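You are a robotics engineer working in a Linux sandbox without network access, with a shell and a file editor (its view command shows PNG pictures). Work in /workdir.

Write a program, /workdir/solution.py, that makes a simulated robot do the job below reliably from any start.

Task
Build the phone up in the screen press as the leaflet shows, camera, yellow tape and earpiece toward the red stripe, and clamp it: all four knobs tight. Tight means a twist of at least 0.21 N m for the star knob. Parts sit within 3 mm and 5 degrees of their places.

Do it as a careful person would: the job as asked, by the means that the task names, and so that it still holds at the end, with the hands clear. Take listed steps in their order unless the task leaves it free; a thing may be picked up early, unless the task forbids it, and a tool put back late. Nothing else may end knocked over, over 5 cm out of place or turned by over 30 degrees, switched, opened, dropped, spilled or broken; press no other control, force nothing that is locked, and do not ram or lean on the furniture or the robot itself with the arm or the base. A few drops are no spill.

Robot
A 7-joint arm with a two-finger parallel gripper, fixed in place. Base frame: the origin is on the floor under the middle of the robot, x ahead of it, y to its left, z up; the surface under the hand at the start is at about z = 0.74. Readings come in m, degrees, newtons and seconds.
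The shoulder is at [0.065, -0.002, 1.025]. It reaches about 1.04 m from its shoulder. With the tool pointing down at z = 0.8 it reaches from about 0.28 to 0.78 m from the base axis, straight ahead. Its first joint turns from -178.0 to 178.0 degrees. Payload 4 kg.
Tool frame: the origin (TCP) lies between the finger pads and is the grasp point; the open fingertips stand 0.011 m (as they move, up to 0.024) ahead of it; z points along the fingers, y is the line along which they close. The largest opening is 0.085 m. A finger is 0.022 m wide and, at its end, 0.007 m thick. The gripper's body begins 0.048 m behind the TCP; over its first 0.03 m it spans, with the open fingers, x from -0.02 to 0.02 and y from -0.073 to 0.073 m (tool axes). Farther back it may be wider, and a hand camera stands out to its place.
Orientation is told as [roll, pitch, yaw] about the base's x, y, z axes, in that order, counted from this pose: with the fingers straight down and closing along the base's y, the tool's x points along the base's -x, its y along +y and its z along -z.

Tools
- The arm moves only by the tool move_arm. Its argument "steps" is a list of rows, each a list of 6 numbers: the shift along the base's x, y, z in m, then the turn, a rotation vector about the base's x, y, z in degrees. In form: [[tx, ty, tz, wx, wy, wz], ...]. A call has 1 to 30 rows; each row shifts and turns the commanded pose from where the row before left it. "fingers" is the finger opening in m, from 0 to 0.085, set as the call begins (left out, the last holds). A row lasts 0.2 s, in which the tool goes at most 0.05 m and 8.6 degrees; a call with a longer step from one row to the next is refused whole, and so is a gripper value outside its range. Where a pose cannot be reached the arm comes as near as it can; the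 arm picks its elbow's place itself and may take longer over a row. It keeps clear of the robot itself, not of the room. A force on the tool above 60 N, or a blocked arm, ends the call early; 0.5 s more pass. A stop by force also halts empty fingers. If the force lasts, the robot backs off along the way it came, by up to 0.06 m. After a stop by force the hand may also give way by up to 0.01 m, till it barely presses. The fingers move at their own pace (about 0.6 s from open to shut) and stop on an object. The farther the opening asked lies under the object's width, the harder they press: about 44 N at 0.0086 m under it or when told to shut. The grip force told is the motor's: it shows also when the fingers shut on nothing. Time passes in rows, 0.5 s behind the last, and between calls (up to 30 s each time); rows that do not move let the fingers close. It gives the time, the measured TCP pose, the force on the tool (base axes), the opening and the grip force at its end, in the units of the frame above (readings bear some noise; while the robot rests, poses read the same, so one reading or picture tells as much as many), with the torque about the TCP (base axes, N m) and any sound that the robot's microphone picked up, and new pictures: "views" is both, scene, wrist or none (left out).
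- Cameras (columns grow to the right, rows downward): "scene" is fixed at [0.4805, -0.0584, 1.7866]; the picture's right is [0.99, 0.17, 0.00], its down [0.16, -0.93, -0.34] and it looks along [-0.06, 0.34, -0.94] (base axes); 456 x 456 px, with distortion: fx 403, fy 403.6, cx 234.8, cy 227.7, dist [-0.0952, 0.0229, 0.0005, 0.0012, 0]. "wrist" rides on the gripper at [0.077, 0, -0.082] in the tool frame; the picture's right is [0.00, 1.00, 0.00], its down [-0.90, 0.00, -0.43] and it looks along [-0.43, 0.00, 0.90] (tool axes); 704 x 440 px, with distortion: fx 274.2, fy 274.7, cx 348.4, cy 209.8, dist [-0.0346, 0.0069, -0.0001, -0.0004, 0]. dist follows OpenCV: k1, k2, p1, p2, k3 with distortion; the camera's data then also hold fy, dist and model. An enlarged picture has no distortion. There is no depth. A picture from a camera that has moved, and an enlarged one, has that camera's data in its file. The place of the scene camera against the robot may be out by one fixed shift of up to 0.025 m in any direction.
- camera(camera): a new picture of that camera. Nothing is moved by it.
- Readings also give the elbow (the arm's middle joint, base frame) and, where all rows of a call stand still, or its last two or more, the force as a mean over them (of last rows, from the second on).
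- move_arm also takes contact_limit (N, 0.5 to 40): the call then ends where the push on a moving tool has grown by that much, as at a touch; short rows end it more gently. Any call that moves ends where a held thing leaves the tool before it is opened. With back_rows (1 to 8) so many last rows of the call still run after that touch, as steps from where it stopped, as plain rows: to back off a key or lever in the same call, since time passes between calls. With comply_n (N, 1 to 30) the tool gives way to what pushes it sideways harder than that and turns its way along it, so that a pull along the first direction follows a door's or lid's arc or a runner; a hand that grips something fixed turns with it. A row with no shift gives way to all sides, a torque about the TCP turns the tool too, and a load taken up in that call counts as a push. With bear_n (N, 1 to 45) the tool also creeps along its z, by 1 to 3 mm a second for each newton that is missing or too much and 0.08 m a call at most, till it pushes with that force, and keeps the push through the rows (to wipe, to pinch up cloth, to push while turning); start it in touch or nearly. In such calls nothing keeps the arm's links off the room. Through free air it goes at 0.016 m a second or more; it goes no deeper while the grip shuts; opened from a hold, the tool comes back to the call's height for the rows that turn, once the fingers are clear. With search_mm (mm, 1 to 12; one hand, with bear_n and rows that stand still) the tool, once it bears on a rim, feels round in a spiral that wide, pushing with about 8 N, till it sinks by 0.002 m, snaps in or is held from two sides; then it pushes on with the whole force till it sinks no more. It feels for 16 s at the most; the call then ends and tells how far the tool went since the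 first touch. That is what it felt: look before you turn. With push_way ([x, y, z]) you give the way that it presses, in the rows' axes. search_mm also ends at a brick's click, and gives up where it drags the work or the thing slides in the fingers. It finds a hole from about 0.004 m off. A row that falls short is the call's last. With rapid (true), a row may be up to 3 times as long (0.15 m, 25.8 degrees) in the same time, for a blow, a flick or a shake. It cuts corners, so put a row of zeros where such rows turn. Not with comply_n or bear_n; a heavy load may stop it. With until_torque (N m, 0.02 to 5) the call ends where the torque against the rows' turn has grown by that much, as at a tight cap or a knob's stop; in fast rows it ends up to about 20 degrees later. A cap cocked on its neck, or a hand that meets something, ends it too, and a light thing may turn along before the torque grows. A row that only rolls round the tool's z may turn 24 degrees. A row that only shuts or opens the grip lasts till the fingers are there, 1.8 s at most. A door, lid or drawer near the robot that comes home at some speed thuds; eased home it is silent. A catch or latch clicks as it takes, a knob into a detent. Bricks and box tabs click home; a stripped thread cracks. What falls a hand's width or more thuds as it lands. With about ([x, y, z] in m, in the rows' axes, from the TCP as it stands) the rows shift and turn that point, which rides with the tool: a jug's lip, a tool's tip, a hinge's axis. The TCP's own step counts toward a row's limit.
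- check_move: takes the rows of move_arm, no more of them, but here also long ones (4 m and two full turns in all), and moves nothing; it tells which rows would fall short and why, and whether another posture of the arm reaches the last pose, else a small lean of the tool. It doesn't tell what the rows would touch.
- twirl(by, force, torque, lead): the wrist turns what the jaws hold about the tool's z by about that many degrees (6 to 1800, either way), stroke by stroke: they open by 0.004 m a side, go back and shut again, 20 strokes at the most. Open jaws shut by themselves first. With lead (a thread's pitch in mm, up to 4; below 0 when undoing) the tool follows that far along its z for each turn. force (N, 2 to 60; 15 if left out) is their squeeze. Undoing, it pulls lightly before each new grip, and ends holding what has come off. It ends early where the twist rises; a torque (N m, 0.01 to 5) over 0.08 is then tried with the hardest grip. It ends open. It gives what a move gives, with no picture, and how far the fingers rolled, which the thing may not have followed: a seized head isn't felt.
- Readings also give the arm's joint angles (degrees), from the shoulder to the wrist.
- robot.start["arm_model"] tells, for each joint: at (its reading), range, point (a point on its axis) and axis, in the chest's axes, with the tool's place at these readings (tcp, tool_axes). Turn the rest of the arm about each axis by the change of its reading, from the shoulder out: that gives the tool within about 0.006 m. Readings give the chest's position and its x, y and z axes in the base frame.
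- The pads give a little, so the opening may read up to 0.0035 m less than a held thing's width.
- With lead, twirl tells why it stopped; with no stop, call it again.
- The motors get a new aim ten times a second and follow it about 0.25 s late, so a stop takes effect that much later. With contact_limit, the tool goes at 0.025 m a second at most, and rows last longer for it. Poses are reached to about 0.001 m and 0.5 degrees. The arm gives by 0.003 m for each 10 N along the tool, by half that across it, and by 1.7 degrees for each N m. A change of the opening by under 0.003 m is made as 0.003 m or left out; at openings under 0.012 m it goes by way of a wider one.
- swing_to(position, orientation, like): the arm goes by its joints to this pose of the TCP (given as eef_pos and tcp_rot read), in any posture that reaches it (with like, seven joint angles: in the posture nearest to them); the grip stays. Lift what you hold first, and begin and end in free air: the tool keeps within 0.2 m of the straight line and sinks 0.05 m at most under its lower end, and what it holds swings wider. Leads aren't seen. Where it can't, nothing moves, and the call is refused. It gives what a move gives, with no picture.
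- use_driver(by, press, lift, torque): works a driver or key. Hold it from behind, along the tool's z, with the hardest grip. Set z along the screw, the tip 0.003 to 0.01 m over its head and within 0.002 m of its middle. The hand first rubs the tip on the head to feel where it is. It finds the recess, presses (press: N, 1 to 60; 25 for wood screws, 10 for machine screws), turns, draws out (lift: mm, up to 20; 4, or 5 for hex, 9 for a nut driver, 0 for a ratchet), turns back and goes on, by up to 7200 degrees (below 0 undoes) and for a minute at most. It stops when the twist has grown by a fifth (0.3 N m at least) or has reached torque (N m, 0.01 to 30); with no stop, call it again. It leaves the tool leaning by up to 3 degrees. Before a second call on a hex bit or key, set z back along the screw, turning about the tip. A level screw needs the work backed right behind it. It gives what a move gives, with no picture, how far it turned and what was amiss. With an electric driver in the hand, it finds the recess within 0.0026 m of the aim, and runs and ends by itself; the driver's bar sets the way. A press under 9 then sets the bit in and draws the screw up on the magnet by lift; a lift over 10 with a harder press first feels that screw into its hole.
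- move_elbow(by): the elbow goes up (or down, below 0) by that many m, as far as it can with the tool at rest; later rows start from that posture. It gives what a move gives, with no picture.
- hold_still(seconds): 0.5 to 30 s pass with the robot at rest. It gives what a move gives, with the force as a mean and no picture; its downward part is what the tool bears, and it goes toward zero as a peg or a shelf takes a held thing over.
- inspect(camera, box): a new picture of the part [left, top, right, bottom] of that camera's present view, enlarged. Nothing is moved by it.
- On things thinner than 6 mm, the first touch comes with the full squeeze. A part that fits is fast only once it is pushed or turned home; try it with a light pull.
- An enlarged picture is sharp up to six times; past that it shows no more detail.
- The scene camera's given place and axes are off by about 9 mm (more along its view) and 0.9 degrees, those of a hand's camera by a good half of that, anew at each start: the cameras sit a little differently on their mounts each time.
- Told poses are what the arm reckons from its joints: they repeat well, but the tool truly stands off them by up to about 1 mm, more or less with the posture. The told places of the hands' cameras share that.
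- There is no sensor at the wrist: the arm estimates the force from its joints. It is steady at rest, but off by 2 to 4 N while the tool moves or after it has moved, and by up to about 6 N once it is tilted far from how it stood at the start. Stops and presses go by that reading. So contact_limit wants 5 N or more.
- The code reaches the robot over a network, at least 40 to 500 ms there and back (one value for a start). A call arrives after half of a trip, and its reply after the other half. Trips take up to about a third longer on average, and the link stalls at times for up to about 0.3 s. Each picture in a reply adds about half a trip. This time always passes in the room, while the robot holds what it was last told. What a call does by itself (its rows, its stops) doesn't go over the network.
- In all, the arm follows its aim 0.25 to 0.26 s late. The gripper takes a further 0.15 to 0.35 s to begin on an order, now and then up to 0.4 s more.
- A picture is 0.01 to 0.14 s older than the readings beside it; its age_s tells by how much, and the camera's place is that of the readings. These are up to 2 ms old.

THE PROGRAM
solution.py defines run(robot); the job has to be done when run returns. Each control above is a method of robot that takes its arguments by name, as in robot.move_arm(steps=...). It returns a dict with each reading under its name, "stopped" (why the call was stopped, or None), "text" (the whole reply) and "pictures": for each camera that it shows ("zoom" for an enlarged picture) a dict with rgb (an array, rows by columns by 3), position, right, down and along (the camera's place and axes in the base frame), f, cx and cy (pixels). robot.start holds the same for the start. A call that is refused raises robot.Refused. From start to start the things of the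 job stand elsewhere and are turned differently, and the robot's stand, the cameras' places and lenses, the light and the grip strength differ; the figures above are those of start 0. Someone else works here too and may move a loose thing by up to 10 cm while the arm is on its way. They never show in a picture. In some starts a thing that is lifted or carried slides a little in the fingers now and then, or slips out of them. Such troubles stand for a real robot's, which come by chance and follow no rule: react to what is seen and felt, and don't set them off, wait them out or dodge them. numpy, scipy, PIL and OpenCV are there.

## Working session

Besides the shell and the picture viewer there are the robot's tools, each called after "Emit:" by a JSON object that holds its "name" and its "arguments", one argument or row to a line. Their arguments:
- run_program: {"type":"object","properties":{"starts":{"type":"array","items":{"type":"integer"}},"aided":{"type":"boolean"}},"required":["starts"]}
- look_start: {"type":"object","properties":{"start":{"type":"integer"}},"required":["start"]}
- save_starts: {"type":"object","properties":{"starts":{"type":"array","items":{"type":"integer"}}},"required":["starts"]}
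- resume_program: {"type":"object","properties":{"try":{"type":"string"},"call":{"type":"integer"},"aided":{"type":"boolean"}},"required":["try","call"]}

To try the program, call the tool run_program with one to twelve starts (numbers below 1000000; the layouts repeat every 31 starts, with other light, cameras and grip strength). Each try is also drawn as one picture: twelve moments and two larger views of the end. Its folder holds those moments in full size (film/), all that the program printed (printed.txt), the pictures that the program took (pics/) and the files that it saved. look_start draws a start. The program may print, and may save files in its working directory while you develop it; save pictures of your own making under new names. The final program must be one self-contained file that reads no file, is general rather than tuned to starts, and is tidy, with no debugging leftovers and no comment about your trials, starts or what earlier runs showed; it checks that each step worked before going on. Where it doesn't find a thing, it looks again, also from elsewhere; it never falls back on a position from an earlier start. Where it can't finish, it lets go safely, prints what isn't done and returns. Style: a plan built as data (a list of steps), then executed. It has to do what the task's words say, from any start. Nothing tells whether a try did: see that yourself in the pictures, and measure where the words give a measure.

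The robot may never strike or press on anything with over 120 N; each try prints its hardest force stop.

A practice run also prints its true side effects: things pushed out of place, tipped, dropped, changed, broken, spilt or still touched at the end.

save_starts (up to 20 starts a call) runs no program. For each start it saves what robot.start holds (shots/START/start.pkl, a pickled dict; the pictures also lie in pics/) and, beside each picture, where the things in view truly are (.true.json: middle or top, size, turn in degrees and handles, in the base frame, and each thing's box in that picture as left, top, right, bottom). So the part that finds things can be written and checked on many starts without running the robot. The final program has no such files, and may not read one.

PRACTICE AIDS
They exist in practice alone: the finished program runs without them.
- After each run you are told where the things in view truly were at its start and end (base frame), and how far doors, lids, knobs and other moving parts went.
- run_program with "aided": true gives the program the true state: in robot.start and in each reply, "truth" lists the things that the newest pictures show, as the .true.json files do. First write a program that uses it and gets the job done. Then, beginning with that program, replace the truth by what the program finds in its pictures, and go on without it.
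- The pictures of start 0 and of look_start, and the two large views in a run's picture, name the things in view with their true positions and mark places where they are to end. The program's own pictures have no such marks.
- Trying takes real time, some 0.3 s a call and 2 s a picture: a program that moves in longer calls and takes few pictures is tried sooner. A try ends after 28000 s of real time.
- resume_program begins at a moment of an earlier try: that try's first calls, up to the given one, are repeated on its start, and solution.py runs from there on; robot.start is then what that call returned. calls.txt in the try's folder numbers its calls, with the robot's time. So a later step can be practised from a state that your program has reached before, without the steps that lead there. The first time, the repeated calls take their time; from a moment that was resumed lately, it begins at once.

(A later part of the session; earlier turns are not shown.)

View /workdir/dev/m.png

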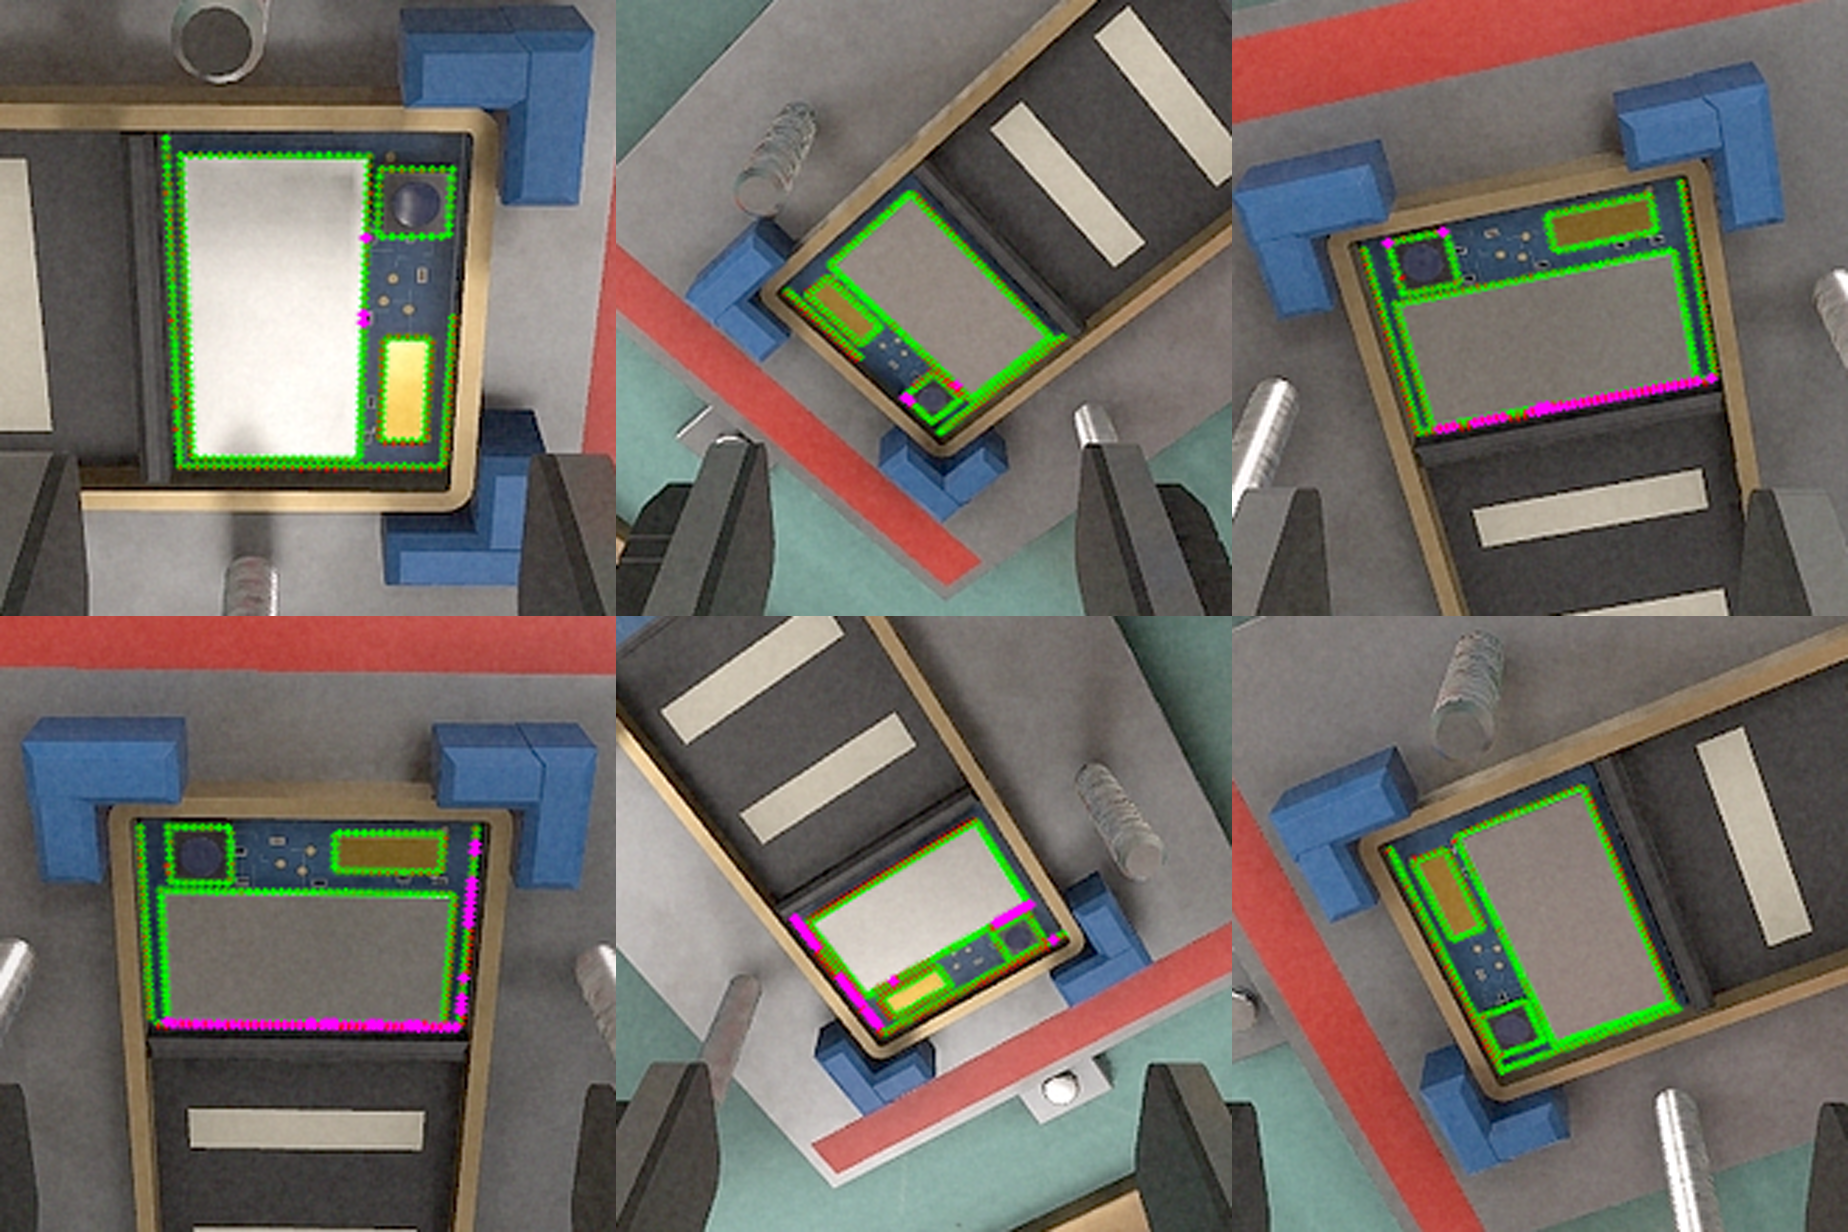

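```bash
cd /workdir; wc -l src/*.py; cat src/00_head.py src/10_geometry.py src/20_vision.py
```

```text
    29 src/00_head.py
   142 src/10_geometry.py
   278 src/20_vision.py
    84 src/25_chart.py
   117 src/30_models.py
   100 src/40_hand.py
   158 src/45_recognise.py
   187 src/50_arm.py
    80 src/55_grips.py
    54 src/58_plan.py
   192 src/60_bench.py
   147 src/65_move.py
    91 src/70_find.py
   122 src/75_choose.py
   340 src/80_work.py
  2121 total
"""Build the phone up in the screen press and clamp it.

The job is a list of steps (PLAN). Every step finds its part with the hand camera, fits a
model of it to the pictures, grips it, measures how it sits in the fingers, sets it in and
looks at the result. Lengths are in metres and angles in degrees; shapes are given in mm.
"""
from collections import Counter
from dataclasses import dataclass, field
from functools import lru_cache
from itertools import product

import cv2
import numpy as np
from scipy.optimize import least_squares
from scipy.spatial import ConvexHull
from scipy.spatial.transform import Rotation

MM = 0.001
X, Y, Z = np.eye(3)


class Trouble(Exception):
    """A step did not work out."""


class Slip(Trouble):
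    """The part has left the fingers."""


# ---------------------------------------------------------------- geometry

def unit(v):
    v = np.asarray(v, float)
    return v / np.maximum(np.linalg.norm(v, axis=-1, keepdims=True), 1e-12)


def turn(axis, degrees):
    return cv2.Rodrigues(unit(axis) * np.radians(degrees))[0]


def rotvec(R):
    return Rotation.from_matrix(R).as_rotvec()


def pose(R=np.eye(3), p=(0, 0, 0)):
    T = np.eye(4)
    T[:3, :3], T[:3, 3] = R, p
    return T


def flat(x, y, z=0.0, yaw=0.0):
    return pose(turn(Z, yaw), (x, y, z))


def inv(T):
    return pose(T[:3, :3].T, -T[:3, :3].T @ T[:3, 3])


def apply(T, points):
    return np.asarray(points, float) @ T[:3, :3].T + T[:3, 3]


def shifted(T, by):
    return pose(T[:3, :3], T[:3, 3] + by)


def nudged(T, d):
    """T after a shift d[:3] and a turn d[3:] (radians) about its own origin, in outer axes."""
    return pose(cv2.Rodrigues(np.array(d[3:], float))[0] @ T[:3, :3], T[:3, 3] + d[:3])


def difference(A, B):
    """The d for which nudged(B, d) is A."""
    return np.r_[A[:3, 3] - B[:3, 3], rotvec(A[:3, :3] @ B[:3, :3].T)]


def apart(A, B):
    d = difference(A, B)
    return np.linalg.norm(d[:3]), np.degrees(np.linalg.norm(d[3:]))


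def gap(a, b):
    """The distance between two points as seen from above."""
    return np.hypot(a[0] - b[0], a[1] - b[1])


def angle(a, b):
    return np.degrees(np.arccos(np.clip(unit(a) @ unit(b), -1, 1)))


def heading(v):
    return np.degrees(np.arctan2(v[1], v[0]))


def aligning(a, b):
    """The least turn that brings direction a to direction b."""
    axis = np.cross(a, b)
    if np.linalg.norm(axis) < 1e-9:
        axis = np.cross(a, X if abs(unit(a)[0]) < 0.9 else Y)
    return turn(axis, angle(a, b))


def levelled(T):
    return pose(aligning(T[:3, 2], Z) @ T[:3, :3], T[:3, 3])


def rect(x0, x1, y0, y1, z):
    return np.array([[x0, y0, z], [x1, y0, z], [x1, y1, z], [x0, y1, z]], float) * MM


def circle(x, y, radius, z, n=32):
    a = np.arange(n) * 2 * np.pi / n
    return np.c_[x + radius * np.cos(a), y + radius * np.sin(a), np.full(n, z)] * MM


def rounded(half_x, half_y, radius, z):
    a = np.radians(np.linspace(0, 90, 5))
    corners = [(1, 1), (-1, 1), (-1, -1), (1, -1)]
    return np.vstack([np.c_[sx * (half_x - radius) + radius * np.cos(a + k * np.pi / 2),
                            sy * (half_y - radius) + radius * np.sin(a + k * np.pi / 2),
                            np.full(5, z)] for k, (sx, sy) in enumerate(corners)]) * MM


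class Solid:
    """A convex body, given by rings of corner points; `tint` is the channel it stands out in."""

    def __init__(self, *rings, tint=None):
        self.points, self.tint = np.vstack(rings), tint
        self.planes = np.unique(ConvexHull(self.points).equations.round(7), axis=0)

    def hides(self, eye, points, margin=-0.12 * MM):
        """Which points lie behind the body or in it, as seen from the eye."""
        start = self.planes[:, :3] @ eye + self.planes[:, 3] - margin
        slope = (points - eye) @ self.planes[:, :3].T
        slope[np.abs(slope) < 1e-12] = 1e-12
        t = -start / slope
        enter = np.where(slope < 0, t, 0).max(1)
        leave = np.where(slope > 0, t, 1).min(1)
        return np.maximum(enter, 0) < np.minimum(leave, 1)


def block(x0, x1, y0, y1, z0, z1, tint=None):
    return Solid(rect(x0, x1, y0, y1, z0), rect(x0, x1, y0, y1, z1), tint=tint)


def cylinder(x, y, radius, z0, z1, tint=None, n=32):
    return Solid(circle(x, y, radius, z0, n), circle(x, y, radius, z1, n), tint=tint)


@dataclass
class Mark:
    """A flat patch, counter-clockwise about its face's normal, that stands out in a channel."""
    ring: np.ndarray
    tint: str
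    sides: tuple = None


@dataclass(eq=False)
class Shape:
    """A thing's model. `pattern` lists the patches of paint that it shows from above."""
    solids: list
    marks: list = field(default_factory=list)
    pitch: float = 1.5 * MM
    pattern: list = None

    def __post_init__(self):
        self.points = np.vstack([s.points for s in self.solids])
        self.middle = (self.points.min(0) + self.points.max(0)) / 2
        self.radius = np.linalg.norm(self.points - self.middle, axis=1).max()


# ---------------------------------------------------------------- pictures

def _ratio(a, b):
    return (a - b) / (a + b + 16)


CHANNELS = {
    'light': lambda r, g, b: np.log(r + g + b + 40) / 3,
    'dark': lambda r, g, b: -np.log(r + g + b + 40) / 3,
    'blue': lambda r, g, b: _ratio(b, 0.75 * g + 0.25 * r),
    'yellow': lambda r, g, b: _ratio(np.minimum(g, 1.2 * r), b),
    'red': lambda r, g, b: _ratio(r, g),
    'warm': lambda r, g, b: _ratio(r, b),
    'grey': lambda r, g, b: -np.hypot(r - 1.06 * g, b - 0.96 * g) / (r + g + 16),
}


class View:
    """A picture with its camera. `mount` corrects the told camera pose, in the camera's axes."""

    def __init__(self, picture, mount=np.eye(4), hand=()):
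        self.rgb = picture['rgb']
        self.size = np.array(self.rgb.shape[1::-1])
        axes = np.column_stack([picture['right'], picture['down'], picture['along']])
        self.told = pose(Rotation.from_matrix(axes).as_matrix(), picture['position'])
        self.T = self.told @ mount
        self.f = np.array([picture['f'], picture.get('fy', picture['f'])])
        self.c = np.array([picture['cx'], picture['cy']])
        self.dist = np.array(picture.get('dist', np.zeros(5)), float)
        self.hand = list(hand)
        self._cache = {}

    @property
    def eye(self):
        return self.T[:3, 3]

    def project(self, points):
        d = (np.asarray(points, float) - self.eye) @ self.T[:3, :3]
        depth = np.maximum(d[..., 2], 1e-4)
        x, y = d[..., 0] / depth, d[..., 1] / depth
        if self.dist.any():
            k1, k2, p1, p2, k3 = self.dist
            r2 = np.minimum(x * x + y * y, 3.0)
            gain = 1 + r2 * (k1 + r2 * (k2 + r2 * k3))
            x, y = (x * gain + 2 * p1 * x * y + p2 * (r2 + 2 * x * x),
                    y * gain + 2 * p2 * x * y + p1 * (r2 + 2 * y * y))
        return np.stack([x, y], -1) * self.f + self.c

    def rays(self, pixels):
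        pixels = (np.asarray(pixels, float).reshape(-1, 1, 2) - self.c) / self.f
        xy = cv2.undistortPoints(pixels, np.eye(3), self.dist)[:, 0]
        return unit(np.c_[xy, np.ones(len(xy))] @ self.T[:3, :3].T)

    def on_level(self, pixels, z):
        rays = self.rays(pixels)
        return self.eye + rays * (z - self.eye[2]) / np.minimum(rays[:, 2:], -1e-3)

    def scale(self, point):
        """Pixels per metre at a point."""
        return self.f[0] / max((point - self.eye) @ self.T[:3, 2], 0.01)

    def shows(self, pixels, border=0):
        return ((pixels >= border) & (pixels <= self.size - 1 - border)).all(-1)

    def smooth(self, blur):
        if ('rgb', blur) not in self._cache:
            self._cache['rgb', blur] = cv2.GaussianBlur(self.rgb.astype(np.float32), (0, 0), blur)
        return self._cache['rgb', blur]

    def channel(self, tint, blur=0.8):
        if (tint, blur) not in self._cache:
            rgb = self.smooth(blur)
            if tint == 'any':
                colour = [CHANNELS[c](*cv2.split(rgb)) for c in ('light', 'red', 'warm')]
                self._cache[tint, blur] = np.dstack(colour)
            else:
                self._cache[tint, blur] = CHANNELS[tint](*cv2.split(rgb))
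        return self._cache[tint, blur]

    def sample(self, image, pixels):
        pixels = pixels.astype(np.float32)
        return cv2.remap(image, pixels[..., 0], pixels[..., 1], cv2.INTER_LINEAR,
                         borderMode=cv2.BORDER_REPLICATE)

    def cover(self, placed, grow=0):
        """The mask of the pixels that placed solids, [(solid, pose), ...], cover."""
        mask = np.zeros(self.rgb.shape[:2], np.uint8)
        for solid, T in placed:
            pixels = np.clip(self.project(apply(T, solid.points)), -5000, 5000)
            cv2.fillConvexPoly(mask, cv2.convexHull(np.int32(np.round(pixels * 8))), 1, shift=3)
        if grow:
            mask = cv2.dilate(mask, np.ones((2 * grow + 1,) * 2, np.uint8))
        return mask > 0


def placed(shape, T):
    return [(solid, T) for solid in shape.solids]


def along_ring(ring, pitch, sides=None):
    """Evenly spread points on a closed ring, and the ring's direction at each."""
    steps = np.roll(ring, -1, 0) - ring
    ends = np.cumsum(np.linalg.norm(steps, axis=1))
    count = max(16, int(ends[-1] / pitch))
    at = (np.arange(count) + 0.5) * ends[-1] / count
    side = np.searchsorted(ends, at)
    if sides is not None:
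        at, side = at[np.isin(side, sides)], side[np.isin(side, sides)]
    way = unit(steps[side])
    return ring[side] + steps[side] - way * (ends[side] - at)[:, None], way


def edges_in_view(shape, T, view, others=()):
    """Visible points on a shape's edges: (points, pixels, outward normals, channels)."""
    eye = apply(inv(T), view.eye)
    points, ways, tints = [], [], []
    for solid in shape.solids:
        if solid.tint:
            pixels = view.project(apply(T, solid.points)).astype(np.float32)
            ring = solid.points[cv2.convexHull(pixels, clockwise=True, returnPoints=False)[:, 0]]
            if len(ring) < 3:
                continue
            p, way = along_ring(ring, shape.pitch)
            outside = p + unit(np.cross(way, eye - p)) * 0.4 * MM
            free = np.ones(len(p), bool)
            for other in shape.solids:
                if other is not solid:
                    reach = 2.0 if other.tint == solid.tint else 1.0
                    free &= ~other.hides(eye, eye + (outside - eye) * reach, 0)
            points.append(p[free]), ways.append(way[free]), tints.append([solid.tint] * free.sum())
    for mark in shape.marks:
        normal = unit(np.cross(mark.ring, np.roll(mark.ring, -1, 0)).sum(0))
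        if normal @ unit(eye - mark.ring.mean(0)) > 0.15:
            p, way = along_ring(mark.ring, shape.pitch, mark.sides)
            free = ~np.any([solid.hides(eye, p) for solid in shape.solids], 0)
            points.append(p[free]), ways.append(way[free]), tints.append([mark.tint] * free.sum())
    if not points:
        return np.zeros((0, 3)), np.zeros((0, 2)), np.zeros((0, 2)), np.zeros(0, str)
    points, ways, tints = np.vstack(points), np.vstack(ways), np.array(sum(tints, []), str)
    world = apply(T, points)
    pixels = view.project(world)
    tangent = view.project(apply(T, points + ways * 0.1 * MM)) - pixels
    keep = view.shows(pixels, 4)
    for solid, where in list(others) + view.hand:
        back = inv(where)
        keep &= ~solid.hides(apply(back, view.eye), apply(back, world), 0.4 * MM)
    normals = unit(np.c_[-tangent[:, 1], tangent[:, 0]])
    return points[keep], pixels[keep], normals[keep], tints[keep]


def find_edges(view, pixels, normals, tints, reach):
    """For each point, the offset (pixels) to the edge along its normal and the edge's contrast."""
    step = max(0.5, reach / 14)
    blur = next((b for b in (0.7, 1.4, 2.8) if b >= step), 5.6)
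    span = max(1, int(round(1.3 * blur / step)))
    half = int(np.ceil(reach / step)) + 1
    offsets = np.arange(-half - span, half + span + 1) * step
    sideways = np.c_[normals[:, 1], -normals[:, 0]] * 1.5 * blur
    line = pixels[:, None] + normals[:, None] * offsets[:, None]
    drop = np.zeros((len(pixels), 2 * half + 1))
    for tint in set(tints):
        some = tints == tint
        image = view.channel(tint.lstrip('-'), blur)
        profile = sum(view.sample(image, line[some] + k * sideways[some, None]) for k in (-1, 0, 1)) / 3
        change = profile[:, :-2 * span] - profile[:, 2 * span:]
        sign = -1 if tint.startswith('-') else 1
        drop[some] = np.linalg.norm(change, axis=2) if tint == 'any' else sign * change
    offsets = offsets[span + 1:-span - 1]
    before, here, after = drop[:, :-2], drop[:, 1:-1], drop[:, 2:]
    peaks = np.where((here >= before) & (here > after), np.maximum(here, 0), 0)
    best = (np.sqrt(peaks) * np.exp(-0.5 * (offsets / reach) ** 2)).argmax(1)
    a, b, c = (v[np.arange(len(best)), best] for v in (before, here, after))
    fine = np.clip(0.5 * (a - c) / np.minimum(a - 2 * b + c, -1e-9), -0.5, 0.5)
    return offsets[best] + fine * step, peaks[np.arange(len(best)), best]


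@dataclass
class Matches:
    """Edge points of a shape, each with the line in a picture that it was found on."""
    view: View
    points: np.ndarray
    normals: np.ndarray
    lines: np.ndarray
    weights: np.ndarray
    scale: float

    def errors(self, T):
        pixels = self.view.project(apply(T, self.points))
        return ((pixels * self.normals).sum(1) - self.lines) / self.scale


def match(shape, T, view, reach, others=()):
    points, pixels, normals, tints = edges_in_view(shape, T, view, others)
    scale = view.scale(apply(T, shape.middle))
    offsets, contrast = np.zeros((2, len(points)))
    if len(points):
        offsets, contrast = find_edges(view, pixels, normals, tints, max(reach * scale, 2.0))
    weights = np.clip((contrast - 0.012) / 0.04, 0, 1)
    return Matches(view, points, normals, (pixels * normals).sum(1) + offsets, weights, scale)


@dataclass
class Fit:
    T: np.ndarray
    score: float
    count: int


def belief(T, shift, spin, axes=np.eye(3)):
    """A prior: pose T, within so many mm along and so many degrees about each of the axes."""
    stiff = np.zeros((6, 6))
    stiff[:3, :3] = (axes / (np.array(shift) * MM)).T
    stiff[3:, 3:] = (axes / np.radians(spin)).T
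    return T, stiff


def fit(shape, T, views, reaches=(4, 2, 1, 0.5), prior=None, others=(), slack=0.0):
    """Refine a pose until the shape's edges lie on those in the pictures.

    `reaches` tell how far (mm) edges are looked for, `slack` how far (mm) a camera may stand off.
    """
    centre, stiff = prior or belief(T, (30, 30, 30), (60, 60, 60))
    offsets = np.zeros((len(views), 3))
    known = np.diag(np.r_[np.zeros(6), np.full(offsets.size, (max(slack, 1e-3) * MM) ** -2.0)])
    known[:6, :6] = stiff.T @ stiff
    for reach in np.array(reaches) * MM:
        found = [match(shape, shifted(T, by), view, reach, others) for view, by in zip(views, offsets)]
        weights = np.concatenate([m.weights for m in found])
        source = np.concatenate([np.full(len(m.points), k) for k, m in enumerate(found)])
        pixel = np.array([1 / m.scale for m in found])[source]
        if weights.sum() < 6:
            return Fit(T, 0.0, len(weights))

        def errors(T):
            return np.concatenate([m.errors(shifted(T, by)) for m, by in zip(found, offsets)])

        for tolerance in (0.6, 0.35, 0.2, 0.2):
            e = errors(T)
            J = np.column_stack([(errors(nudged(T, d)) - e) / 1e-5 for d in np.eye(6) * 1e-5])
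            J = np.hstack([J] + [J[:, :3] * (source == k)[:, None] for k in range(len(views))])
            width = np.maximum(reach * tolerance, 0.6 * pixel)
            w = weights / (1 + (e / width) ** 2) ** 2 / (0.25 * MM + pixel + 0.3 * reach) ** 2
            now = np.r_[difference(T, centre), offsets.ravel()]
            d = -np.linalg.solve(J.T @ (J * w[:, None]) + known, J.T @ (w * e) + known @ now)
            T, offsets = nudged(T, d[:6]), offsets + d[6:].reshape(-1, 3)
    good = (np.abs(errors(T)) < 0.12 * MM + 0.7 * pixel) & (weights > 0.15)
    return Fit(T, good.mean(), len(good))


def slide(shape, T, views, spread, others=(), axes=(X, Y)):
    """Shift a pose by up to `spread` mm along two axes, to where its edges meet the most contrast."""
    step = max(0.8, spread / 12) * MM
    ticks = np.arange(-spread * MM, spread * MM + step / 2, step)
    shifts = np.array(list(product(ticks, ticks))) @ np.array(axes)
    total, count = np.zeros(len(shifts)), 0
    for view in views:
        points, pixels, normals, tints = edges_in_view(shape, T, view, others)
        span = 0.6 * step * view.scale(apply(T, shape.middle))
        blur = next((b for b in (0.7, 1.4, 2.8) if b >= 0.6 * span), 5.6)
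        for tint in set(tints):
            some = np.flatnonzero(tints == tint)[::2]
            line = view.project(apply(T, points[some]) + shifts[:, None])
            image = view.channel(tint.lstrip('-'), blur)
            change = view.sample(image, line - normals[some] * span) - view.sample(image, line + normals[some] * span)
            change = np.linalg.norm(change, axis=2) if tint == 'any' else -change if tint[0] == '-' else change
            total += np.sqrt(np.clip((change - 0.008) / 0.06, 0, 1)).sum(1)
            count += len(some)
    return Fit(shifted(T, shifts[total.argmax()]), total.max() / max(count, 1), count)


def locate(shape, T, views, spread, prior, others=(), yaws=(0,), axes=(X, Y)):
    """Fit a shape that lies within `spread` mm of a pose."""
    first = max((slide(shape, T @ flat(0, 0, 0, yaw), views, spread, others, axes) for yaw in yaws),
                key=lambda result: result.score)
    reaches = [reach for reach in (3, 1.5) if reach < spread / 3] + [1.2, 0.7, 0.4]
    return fit(shape, first.T, views, reaches, prior, others, 0.4 if len(views) > 1 else 0)
```

```bash
cd /workdir; cat src/25_chart.py src/30_models.py src/40_hand.py
```

```text
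PAINTS = ('table', 'wood', 'blue', 'yellow', 'red', 'plain', 'white', 'black')


@lru_cache(maxsize=8)
def paints(view, blur=0.7):
    """For each pixel, how well it fits each of the PAINTS, from 0 to 1."""
    r, g, b = cv2.split(view.smooth(blur) + 6)
    red, blue, light = np.log(r / g), np.log(b / g), np.log(r + g + b)

    def above(value, low, high):
        return np.clip((value - low) / (high - low), 0, 1)

    shares = {'blue': above(blue, 0.1, 0.22) * above(-red, 0.0, 0.15),
              'yellow': above(-blue - 2 * red, 0.2, 0.4) * above(red, -0.15, -0.05) * above(-blue, 0.25, 0.4),
              'red': above(red + 0.5 * blue, 0.25, 0.4)}
    rest = 1 - np.maximum.reduce(list(shares.values()))
    shares['table'] = rest * above(-red, 0.08, 0.18)
    shares['wood'] = rest * above(red - blue, 0.28, 0.42) * above(red, 0.0, 0.1)
    ground = light[np.maximum(shares['table'], shares['wood']) > 0.9]
    light = light - np.median(ground if len(ground) > 100 else light)
    shares['black'] = above(-light, 0.55, 0.9) * rest
    shares['plain'] = np.maximum(rest - shares['table'] - shares['wood'], shares['black'])
    shares['white'] = shares['plain'] * above(light, -0.1, 0.2)
    return np.dstack([shares[name] for name in PAINTS])


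class Chart:
    """The paints in some views, laid out as seen from above on the level of `middle`."""

    def __init__(self, views, middle, half, cell=2 * MM, screens=()):
        ticks = np.arange(-half, half, cell)
        self.cell, self.points = cell, middle + np.stack(np.meshgrid(ticks, ticks, [0.0]), -1)[:, :, 0]
        total = np.zeros(self.points.shape[:2] + (len(PAINTS),), np.float32)
        weight = np.zeros(self.points.shape[:2], np.float32)
        for view in views:
            pixels, rays = view.project(self.points), unit(self.points - view.eye)
            hidden = view.cover(view.hand, 5).astype(np.float32)
            seen = view.shows(pixels, 2) & (view.sample(hidden, pixels) == 0) & (rays @ view.T[:3, 2] > 0.4)
            for solid, T in screens:
                seen[seen] = ~solid.hides(apply(inv(T), view.eye), apply(inv(T), self.points[seen]), 4 * MM)
            w = np.float32(seen * rays[..., 2] ** 20)
            shares = paints(view)
            total += np.dstack([view.sample(shares[..., k:k + 4], pixels) for k in (0, 4)]) * w[..., None]
            weight += w
        self.seen = weight > 1e-9
        self.shares = dict(zip(PAINTS, np.moveaxis(total / np.maximum(weight, 1e-9)[..., None], 2, 0)))
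        self.shares['ground'] = np.minimum(self.shares['table'] + self.shares['wood'], 1)

    def inside(self, T, half_x, half_y):
        """Which cells lie in a rectangle (mm) about a pose."""
        return (np.abs(apply(inv(T), self.points)[..., :2]) < np.array([half_x, half_y]) * MM).all(-1)

    def find(self, pattern, allowed, step=4):
        """The pose that best fits a pattern of (paint, x0, x1, y0, y1) patches, and its score."""
        rows, columns = np.nonzero(allowed & (self.shares[pattern[0][0]] > 0.3))
        if not len(rows):
            return np.eye(4), 0.0
        pad = int(max(np.abs(patch[1:]).max() for patch in pattern) * 1.5 * MM / self.cell) + 2
        width = allowed.shape[1] + 2 * pad
        cells = (rows + pad) * width + columns + pad
        maps = {patch[0]: np.pad(cv2.GaussianBlur(self.shares[patch[0]], (0, 0), 1), pad).ravel()
                for patch in pattern}
        spots = [np.stack(np.meshgrid(np.linspace(x0, x1, int(np.clip((x1 - x0) / 6, 1, 5)) + 1),
                                      np.linspace(y0, y1, int(np.clip((y1 - y0) / 6, 1, 5)) + 1)), -1).reshape(-1, 2)
                 for _, x0, x1, y0, y1 in pattern]
        first = spots[0].mean(0)

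        def search(cells, yaws):
            best = 0.0, cells[0], 0.0
            for yaw in yaws:
                R, score = turn(Z, yaw)[:2, :2], 1.0
                for patch, points in zip(pattern, spots):
                    offsets = np.int64(np.round((points - first) @ R.T * MM / self.cell)) @ [1, width]
                    score = score * (0.1 + 0.9 * maps[patch[0]].take(cells[:, None] + offsets, mode='clip').mean(1))
                best = max(best, (score.max(), cells[score.argmax()], yaw))
            return best

        _, cell, yaw = search(cells[::1 + len(cells) // 3000], np.arange(-180, 180, step))
        near = np.hypot(cells // width - cell // width, cells % width - cell % width) < 10
        score, cell, yaw = search(cells[near], yaw + np.arange(-2 * step, 2 * step, 0.5))
        T = flat(*self.points[cell // width - pad, cell % width - pad], yaw) @ flat(*-first * MM)
        return T, score ** (1 / len(pattern))


# ---------------------------------------------------------------- the things, in mm

CORNERS = ((-1, -1), (1, -1), (1, 1), (-1, 1))
HOLES = [(65.5 * a, 32.5 * b) for a, b in CORNERS]
STUDS = [(32.0 * a, 47.0 * b) for a, b in CORNERS]
STUD_TOP, PRESS_HEIGHT, WOOD_HEIGHT, REST_HEIGHT = 47.5, 18.0, 8.0, 16.0

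# The press has its origin in the middle of its top, and x toward the red stripe.
PRESS = Shape(
    [block(-95, 95, -66, 66, -PRESS_HEIGHT, 0)]
    + [block(x - 10, x + 10, -12, 12, -PRESS_HEIGHT, -9) for x in (-105, 105)]
    + [cylinder(x, y, 4, 0, STUD_TOP - 1, n=12) for x, y in STUDS],
    [Mark(rect(x - 3.2, x + 3.2, y - 3.2, y + 3.2, 0), 'dark') for x, y in HOLES]
    + [Mark(rect(79, 91, -62, 62, 0.1), 'red'), Mark(rect(-95, 95, -66, 66, 0), 'any')]
    + [Mark(circle(x, y, 3.1, STUD_TOP, 16), 'any') for x, y in STUDS],
    pitch=2 * MM,
    pattern=[('red', 82, 88, -56, 56), ('plain', -88, 72, -58, 58), ('plain', 99, 110, -6, 6),
             ('ground', -88, 88, 74, 80), ('ground', -88, 88, -80, -74), ('ground', 101, 106, 20, 60)])

# The tray, the rack and the leaflet have their origin on the table.
_RIM = [('table', -130, 130, 144, 148), ('table', -130, 130, -148, -144), ('table', 144, 148, -130, 130),
        ('table', -148, -144, -130, 130), ('wood', -130, 130, 134, 136), ('wood', -130, 130, -136, -134),
        ('wood', 134, 136, -130, 130), ('wood', -136, -134, -130, 130)]
TRAY = Shape([block(-140, 140, -140, 140, 0, WOOD_HEIGHT, 'red')]
             + [block(x - 5, x + 5, y - 23, y + 23, 0, REST_HEIGHT) for x in (18, 106) for y in (-89, 2, 93)]
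             + [block(-96, -72, y - 4, y + 4, 0, REST_HEIGHT) for y in (-70, -46, 40, 64)], pitch=5 * MM,
             pattern=[('wood', -30, -20, -5, 5), ('red', 10, 114, 72, 112), ('black', 25, 99, -16, 20)] + _RIM)
RACK = Shape([block(-140, 140, -140, 140, 0, WOOD_HEIGHT, 'red'), block(-126, 126, -123, -87, 0, 21)]
             + [block(-125, -39, y - 7, y + 7, 0, REST_HEIGHT) for y in (20, 80)], pitch=5 * MM,
             pattern=[('wood', -5, 5, -5, 5), ('plain', -114, -106, 10, 90), ('plain', -58, -50, 10, 90)] + _RIM)
LEAFLET_LEAN = pose(turn(X, 50))
LEAFLET = Shape([Solid(apply(LEAFLET_LEAN, rect(-212, 212, 0, 340, 1)), rect(-212, 212, 0, 220, 0))],
                [Mark(apply(LEAFLET_LEAN, rect(-210, 210, 0, 335, 1.5)), 'grey', (0, 1, 3))], pitch=6 * MM,
                pattern=[('white', -10, 10, 5, 10), ('white', -200, -100, 5, 10), ('white', 100, 200, 5, 10),
                         ('ground', -200, -100, -12, -6), ('ground', 100, 200, -12, -6),
                         ('ground', -226, -218, 0, 8), ('ground', 218, 226, 0, 8)])


def _stop_arm(x0, x1, y0, y1):
    return Solid(rect(x0, x1, y0, y1, 0), rect(x0, x1, y0, y1, 12),
                 rect(x0 + 1.5, x1 - 1.5, y0 + 1.5, y1 - 1.5, 13.5), tint='blue')


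# A corner stop has its origin at the root of its peg, and its arms along x and y.
STOP = Shape(
    [_stop_arm(-6, 15, -6, 3), _stop_arm(-6, 3, 1.5, 15),
     Solid(rect(-3, 3, -3, 3, 0), rect(-3, 3, -3, 3, -8.3), rect(-1.8, 1.8, -1.8, 1.8, -9.5), tint='blue')],
    pitch=0.8 * MM)

# The other parts have their origin in the middle of their underside.
HOUSING = Shape(
    [block(-60, 60, -27, 27, 0, 2), block(-59, 59, 25.8, 29, 0, 8), block(-59, 59, -29, -25.8, 0, 8),
     block(58.8, 62, -26, 26, 0, 8), block(-62, -58.8, -26, 26, 0, 8),
     block(16.2, 20.4, -26, 26, 0, 6.5), block(-59, -42, -26, 26, 0, 6.9)],
    [Mark(rounded(62, 29, 4, 8), 'any'), Mark(rect(-58.8, 58.8, -25.8, 25.8, 8), 'any'),
     Mark(rect(-30.05, -21.85, -20, 20, 2.2), 'light'), Mark(rect(-4.05, 4.15, -20, 20, 2.2), 'light'),
     Mark(rect(-57.8, -43.7, -23.1, 23.1, 7.1), 'blue')], pitch=2 * MM,
    pattern=[('blue', -55, -47, -19, 19), ('plain', -38, 55, -20, 20), ('white', -27, -25, -15, 15),
             ('white', -1, 1, -15, 15)])

BOARD = Shape(
    [block(-18.4, 18.4, -25, 25, 0, 1.2, 'blue'), block(-16.4, 6.5, -22, 22, 1.2, 3.9),
     block(7.9, 16.8, 11.4, 20.4, 1.2, 4), block(9.4, 15.5, -20, -4, 1.2, 2.3)],
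    [Mark(rect(-16.4, 6.5, -22, 22, 3.9), '-blue'), Mark(rect(7.9, 16.8, 11.4, 20.4, 4), 'any'),
     Mark(rect(9.4, 15.5, -20, -4, 2.3), 'warm')], pitch=1.2 * MM,
    pattern=[('plain', -13, 3, -18, 18), ('blue', 10, 16, 0, 8), ('ground', 23, 26, -22, 22),
             ('ground', -26, -23, -22, 22), ('ground', -15, 15, 30, 33), ('ground', -15, 15, -33, -30)])

BATTERY = Shape(
    [Solid(rect(-28.2, 28.2, -25, 25, 0.2), rect(-28.2, 28.2, -25, 25, 4.2),
           rect(-27.8, 27.8, -24.6, 24.6, 4.55), tint='any')],
    [Mark(rect(-26.3, 19.1, -23.1, 23.1, 4.6), 'any', (0, 2, 3)),
     Mark(rect(19.1, 27.9, -24.5, 24.5, 4.6), 'yellow')],
    pattern=[('yellow', 22, 25, -20, 20), ('white', -23, 15, -20, 20), ('plain', -23, -20, -20, 20)])

SCREEN = Shape(
    [Solid(rounded(62, 29, 4, 0), rounded(62, 29, 4, 3.2), tint='any')],
    [Mark(rect(-44.5, 44.5, -24.3, 24.3, 3.3), 'dark'), Mark(rect(51.3, 53.5, -7.5, 7.5, 3.3), 'dark'),
     Mark(rect(-55.3, -49.9, -7.6, 7.6, 3.3), 'dark'), Mark(circle(52.4, 14.4, 1.7, 3.3, 16), 'dark')],
    pitch=2 * MM,
    pattern=[('black', -40, 40, -20, 20), ('white', 48, 59, -25, -12), ('white', 48, 59, 18, 25),
             ('white', -59, -48, -25, -12), ('white', -59, -48, 12, 25)])

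PAD = Shape([block(-62, 62, -29, 29, 0, 8.8, 'red')], pitch=2 * MM,
            pattern=[('red', -40, 40, -24, 24), ('red', 50, 58, -25, 25), ('red', -58, -50, -25, 25)])
SQUASHED_PAD = Shape([block(-62, 62, -27.5, 27.5, 0, 8.8, 'red')], pitch=2 * MM)

BAR = Shape(
    [block(-10, 10, -60, 60, 0, 10, 'any')],
    [Mark(rect(-10, 10, -60, 60, 10), 'any')] + [Mark(circle(0, y, 4.8, 10), 'any') for y in (-47, 47)],
    pattern=[('plain', -6, 6, -38, 38), ('plain', -6, 6, 54, 56), ('plain', -6, 6, -56, -54),
             ('ground', 16, 19, -50, 50), ('ground', -19, -16, -50, 50),
             ('ground', -6, 6, 67, 70), ('ground', -6, 6, -70, -67)])

SPACER = Shape(
    [cylinder(0, 0, 9.5, 0, 10, 'yellow')],
    [Mark(circle(0, 0, 4.6, 10), 'any'), Mark(circle(0, 0, 4.6, 0)[::-1], 'any')], pitch=0.8 * MM)


def _star(degrees, z, inset=0.0):
    a = np.radians(degrees)
    radius = 13.2 + 1.47 * np.cos(6 * a) - inset
    return np.c_[radius * np.cos(a), radius * np.sin(a), np.full(len(a), z)] * MM


def _star_piece(degrees):
    return Solid(_star(degrees, 8.5, 0.5), _star(degrees, 9), _star(degrees, 19.5), _star(degrees, 20, 0.5),
                 tint='dark')


_LOBE = np.array([-25, -12, -6, 0, 6, 12, 25])
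KNOB = Shape(
    [_star_piece(np.r_[_LOBE, _LOBE + 180] + k) for k in (0, 60, 120)]
    + [_star_piece(np.r_[25:360:60, 35:360:60]), cylinder(0, 0, 7.4, 0, 8.5, 'yellow', 24)],
    [Mark(circle(0, 0, 7.4, 0)[::-1], 'any'), Mark(_star(np.arange(0, 360, 4), 20, 0.3), 'any')], pitch=0.9 * MM)


# ---------------------------------------------------------------- the hand, and what is in its way

DOWN = np.diag([-1.0, 1.0, -1.0])


def fingertip(opening):
    """How far the fingertips stand ahead of the TCP; they move on an arc as they shut."""
    return np.sqrt(0.0575 ** 2 - (opening / 2 - 0.0057) ** 2) - 0.033


@lru_cache(maxsize=None)
def _hand_solids(opening):
    face, tip = opening / 2, fingertip(opening * MM) / MM
    solids = []
    for side in (-1, 1):
        pad = [(face, tip), (face + 7.5, tip), (face + 7.5, tip - 38), (face, tip - 38)]
        links = [(face, tip - 36), (face + 12, tip - 36), (face + 33, tip - 43), (face + 35, tip - 51),
                 (72, -68), (72, -92), (min(face, 20), -92)]
        for outline, half in ((pad, 11), (links, 19)):
            solids.append(Solid(np.array([(x, side * y, z) for y, z in outline for x in (-half, half)]) * MM))
    return solids + [block(-20, 20, -40, 40, -92, -48)]


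def hand_solids(opening):
    """Finger, links, finger, links and palm, in the tool's frame."""
    return _hand_solids(round(opening / MM * 2) / 2)


WRIST = [Solid(circle(0, 0, 30, -62, 12), circle(0, 0, 44, -80, 12), circle(0, 0, 46, -320, 12)),
         block(40, 104, -26, 26, -118, -68), block(-72, -30, -24, 24, -125, -72),
         block(30, 90, -50, 50, -175, -135)]


def skin(solid, pitch):
    """Points all over a solid's surface."""
    points = []
    for corners in solid.points[ConvexHull(solid.points).simplices]:
        n = int(np.ceil(np.linalg.norm(corners - np.roll(corners, 1, 0), axis=1).max() / pitch))
        shares = np.array([(i, j, n - i - j) for i in range(n + 1) for j in range(n + 1 - i)]) / n
        points.append(shares @ corners)
    points = np.vstack([solid.points] + points)
    keep = np.unique(np.round(points / pitch), axis=0, return_index=True)[1]
    return np.vstack([solid.points, points[keep]])


@lru_cache(maxsize=None)
def _hand_skin(opening):
    pitches = [3 * MM, 7 * MM, 3 * MM, 7 * MM, 9 * MM]
    return np.vstack([skin(s, p) for s, p in zip(_hand_solids(opening), pitches)]
                     + [skin(s, 14 * MM) for s in WRIST])


def hand_skin(opening):
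    return _hand_skin(round(opening / MM))


@lru_cache(maxsize=None)
def part_skin(shape):
    return np.vstack([skin(solid, 3 * MM) for solid in shape.solids])


@dataclass
class Box:
    """An obstacle: a box about a pose, its upright edges rounded by `radius`."""
    T: np.ndarray
    half: np.ndarray
    radius: float = 0.0

    def distance(self, points):
        over = np.abs((points - self.T[:3, 3]) @ self.T[:3, :3]) - self.half
        a, b = over[:, 0] + self.radius, over[:, 1] + self.radius
        side = np.hypot(np.maximum(a, 0), np.maximum(b, 0)) + np.minimum(np.maximum(a, b), 0) - self.radius
        up = over[:, 2]
        return np.hypot(np.maximum(side, 0), np.maximum(up, 0)) + np.minimum(np.maximum(side, up), 0)


def boxes(solids, T):
    """Obstacles for solids at a pose."""
    result = []
    for solid in solids:
        low, high = solid.points.min(0), solid.points.max(0)
        half = (high - low) / 2
        widest = np.linalg.norm(solid.points[:, :2] - (low + high)[:2] / 2, axis=1).max()
        radius = half[:2].min() if widest < 1.05 * half[:2].max() and half[:2].min() > 0.8 * widest else 0.0
        result.append(Box(T @ pose(p=(low + high) / 2), half, radius))
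    return result


def clearance(points, obstacles, enough=0.02):
    """The least distance from the points to the obstacles, up to `enough`."""
    low, high, least = points.min(0), points.max(0), enough
    for box in obstacles:
        span = np.abs(box.T[:3, :3]) @ box.half + max(least, 0)
        a, b = box.T[:3, 3] - span, box.T[:3, 3] + span
        if (a < high).all() and (b > low).all():
            near = points[points[:, 2] < b[2]]
            least = min(least, box.distance(near).min())
    return least
```

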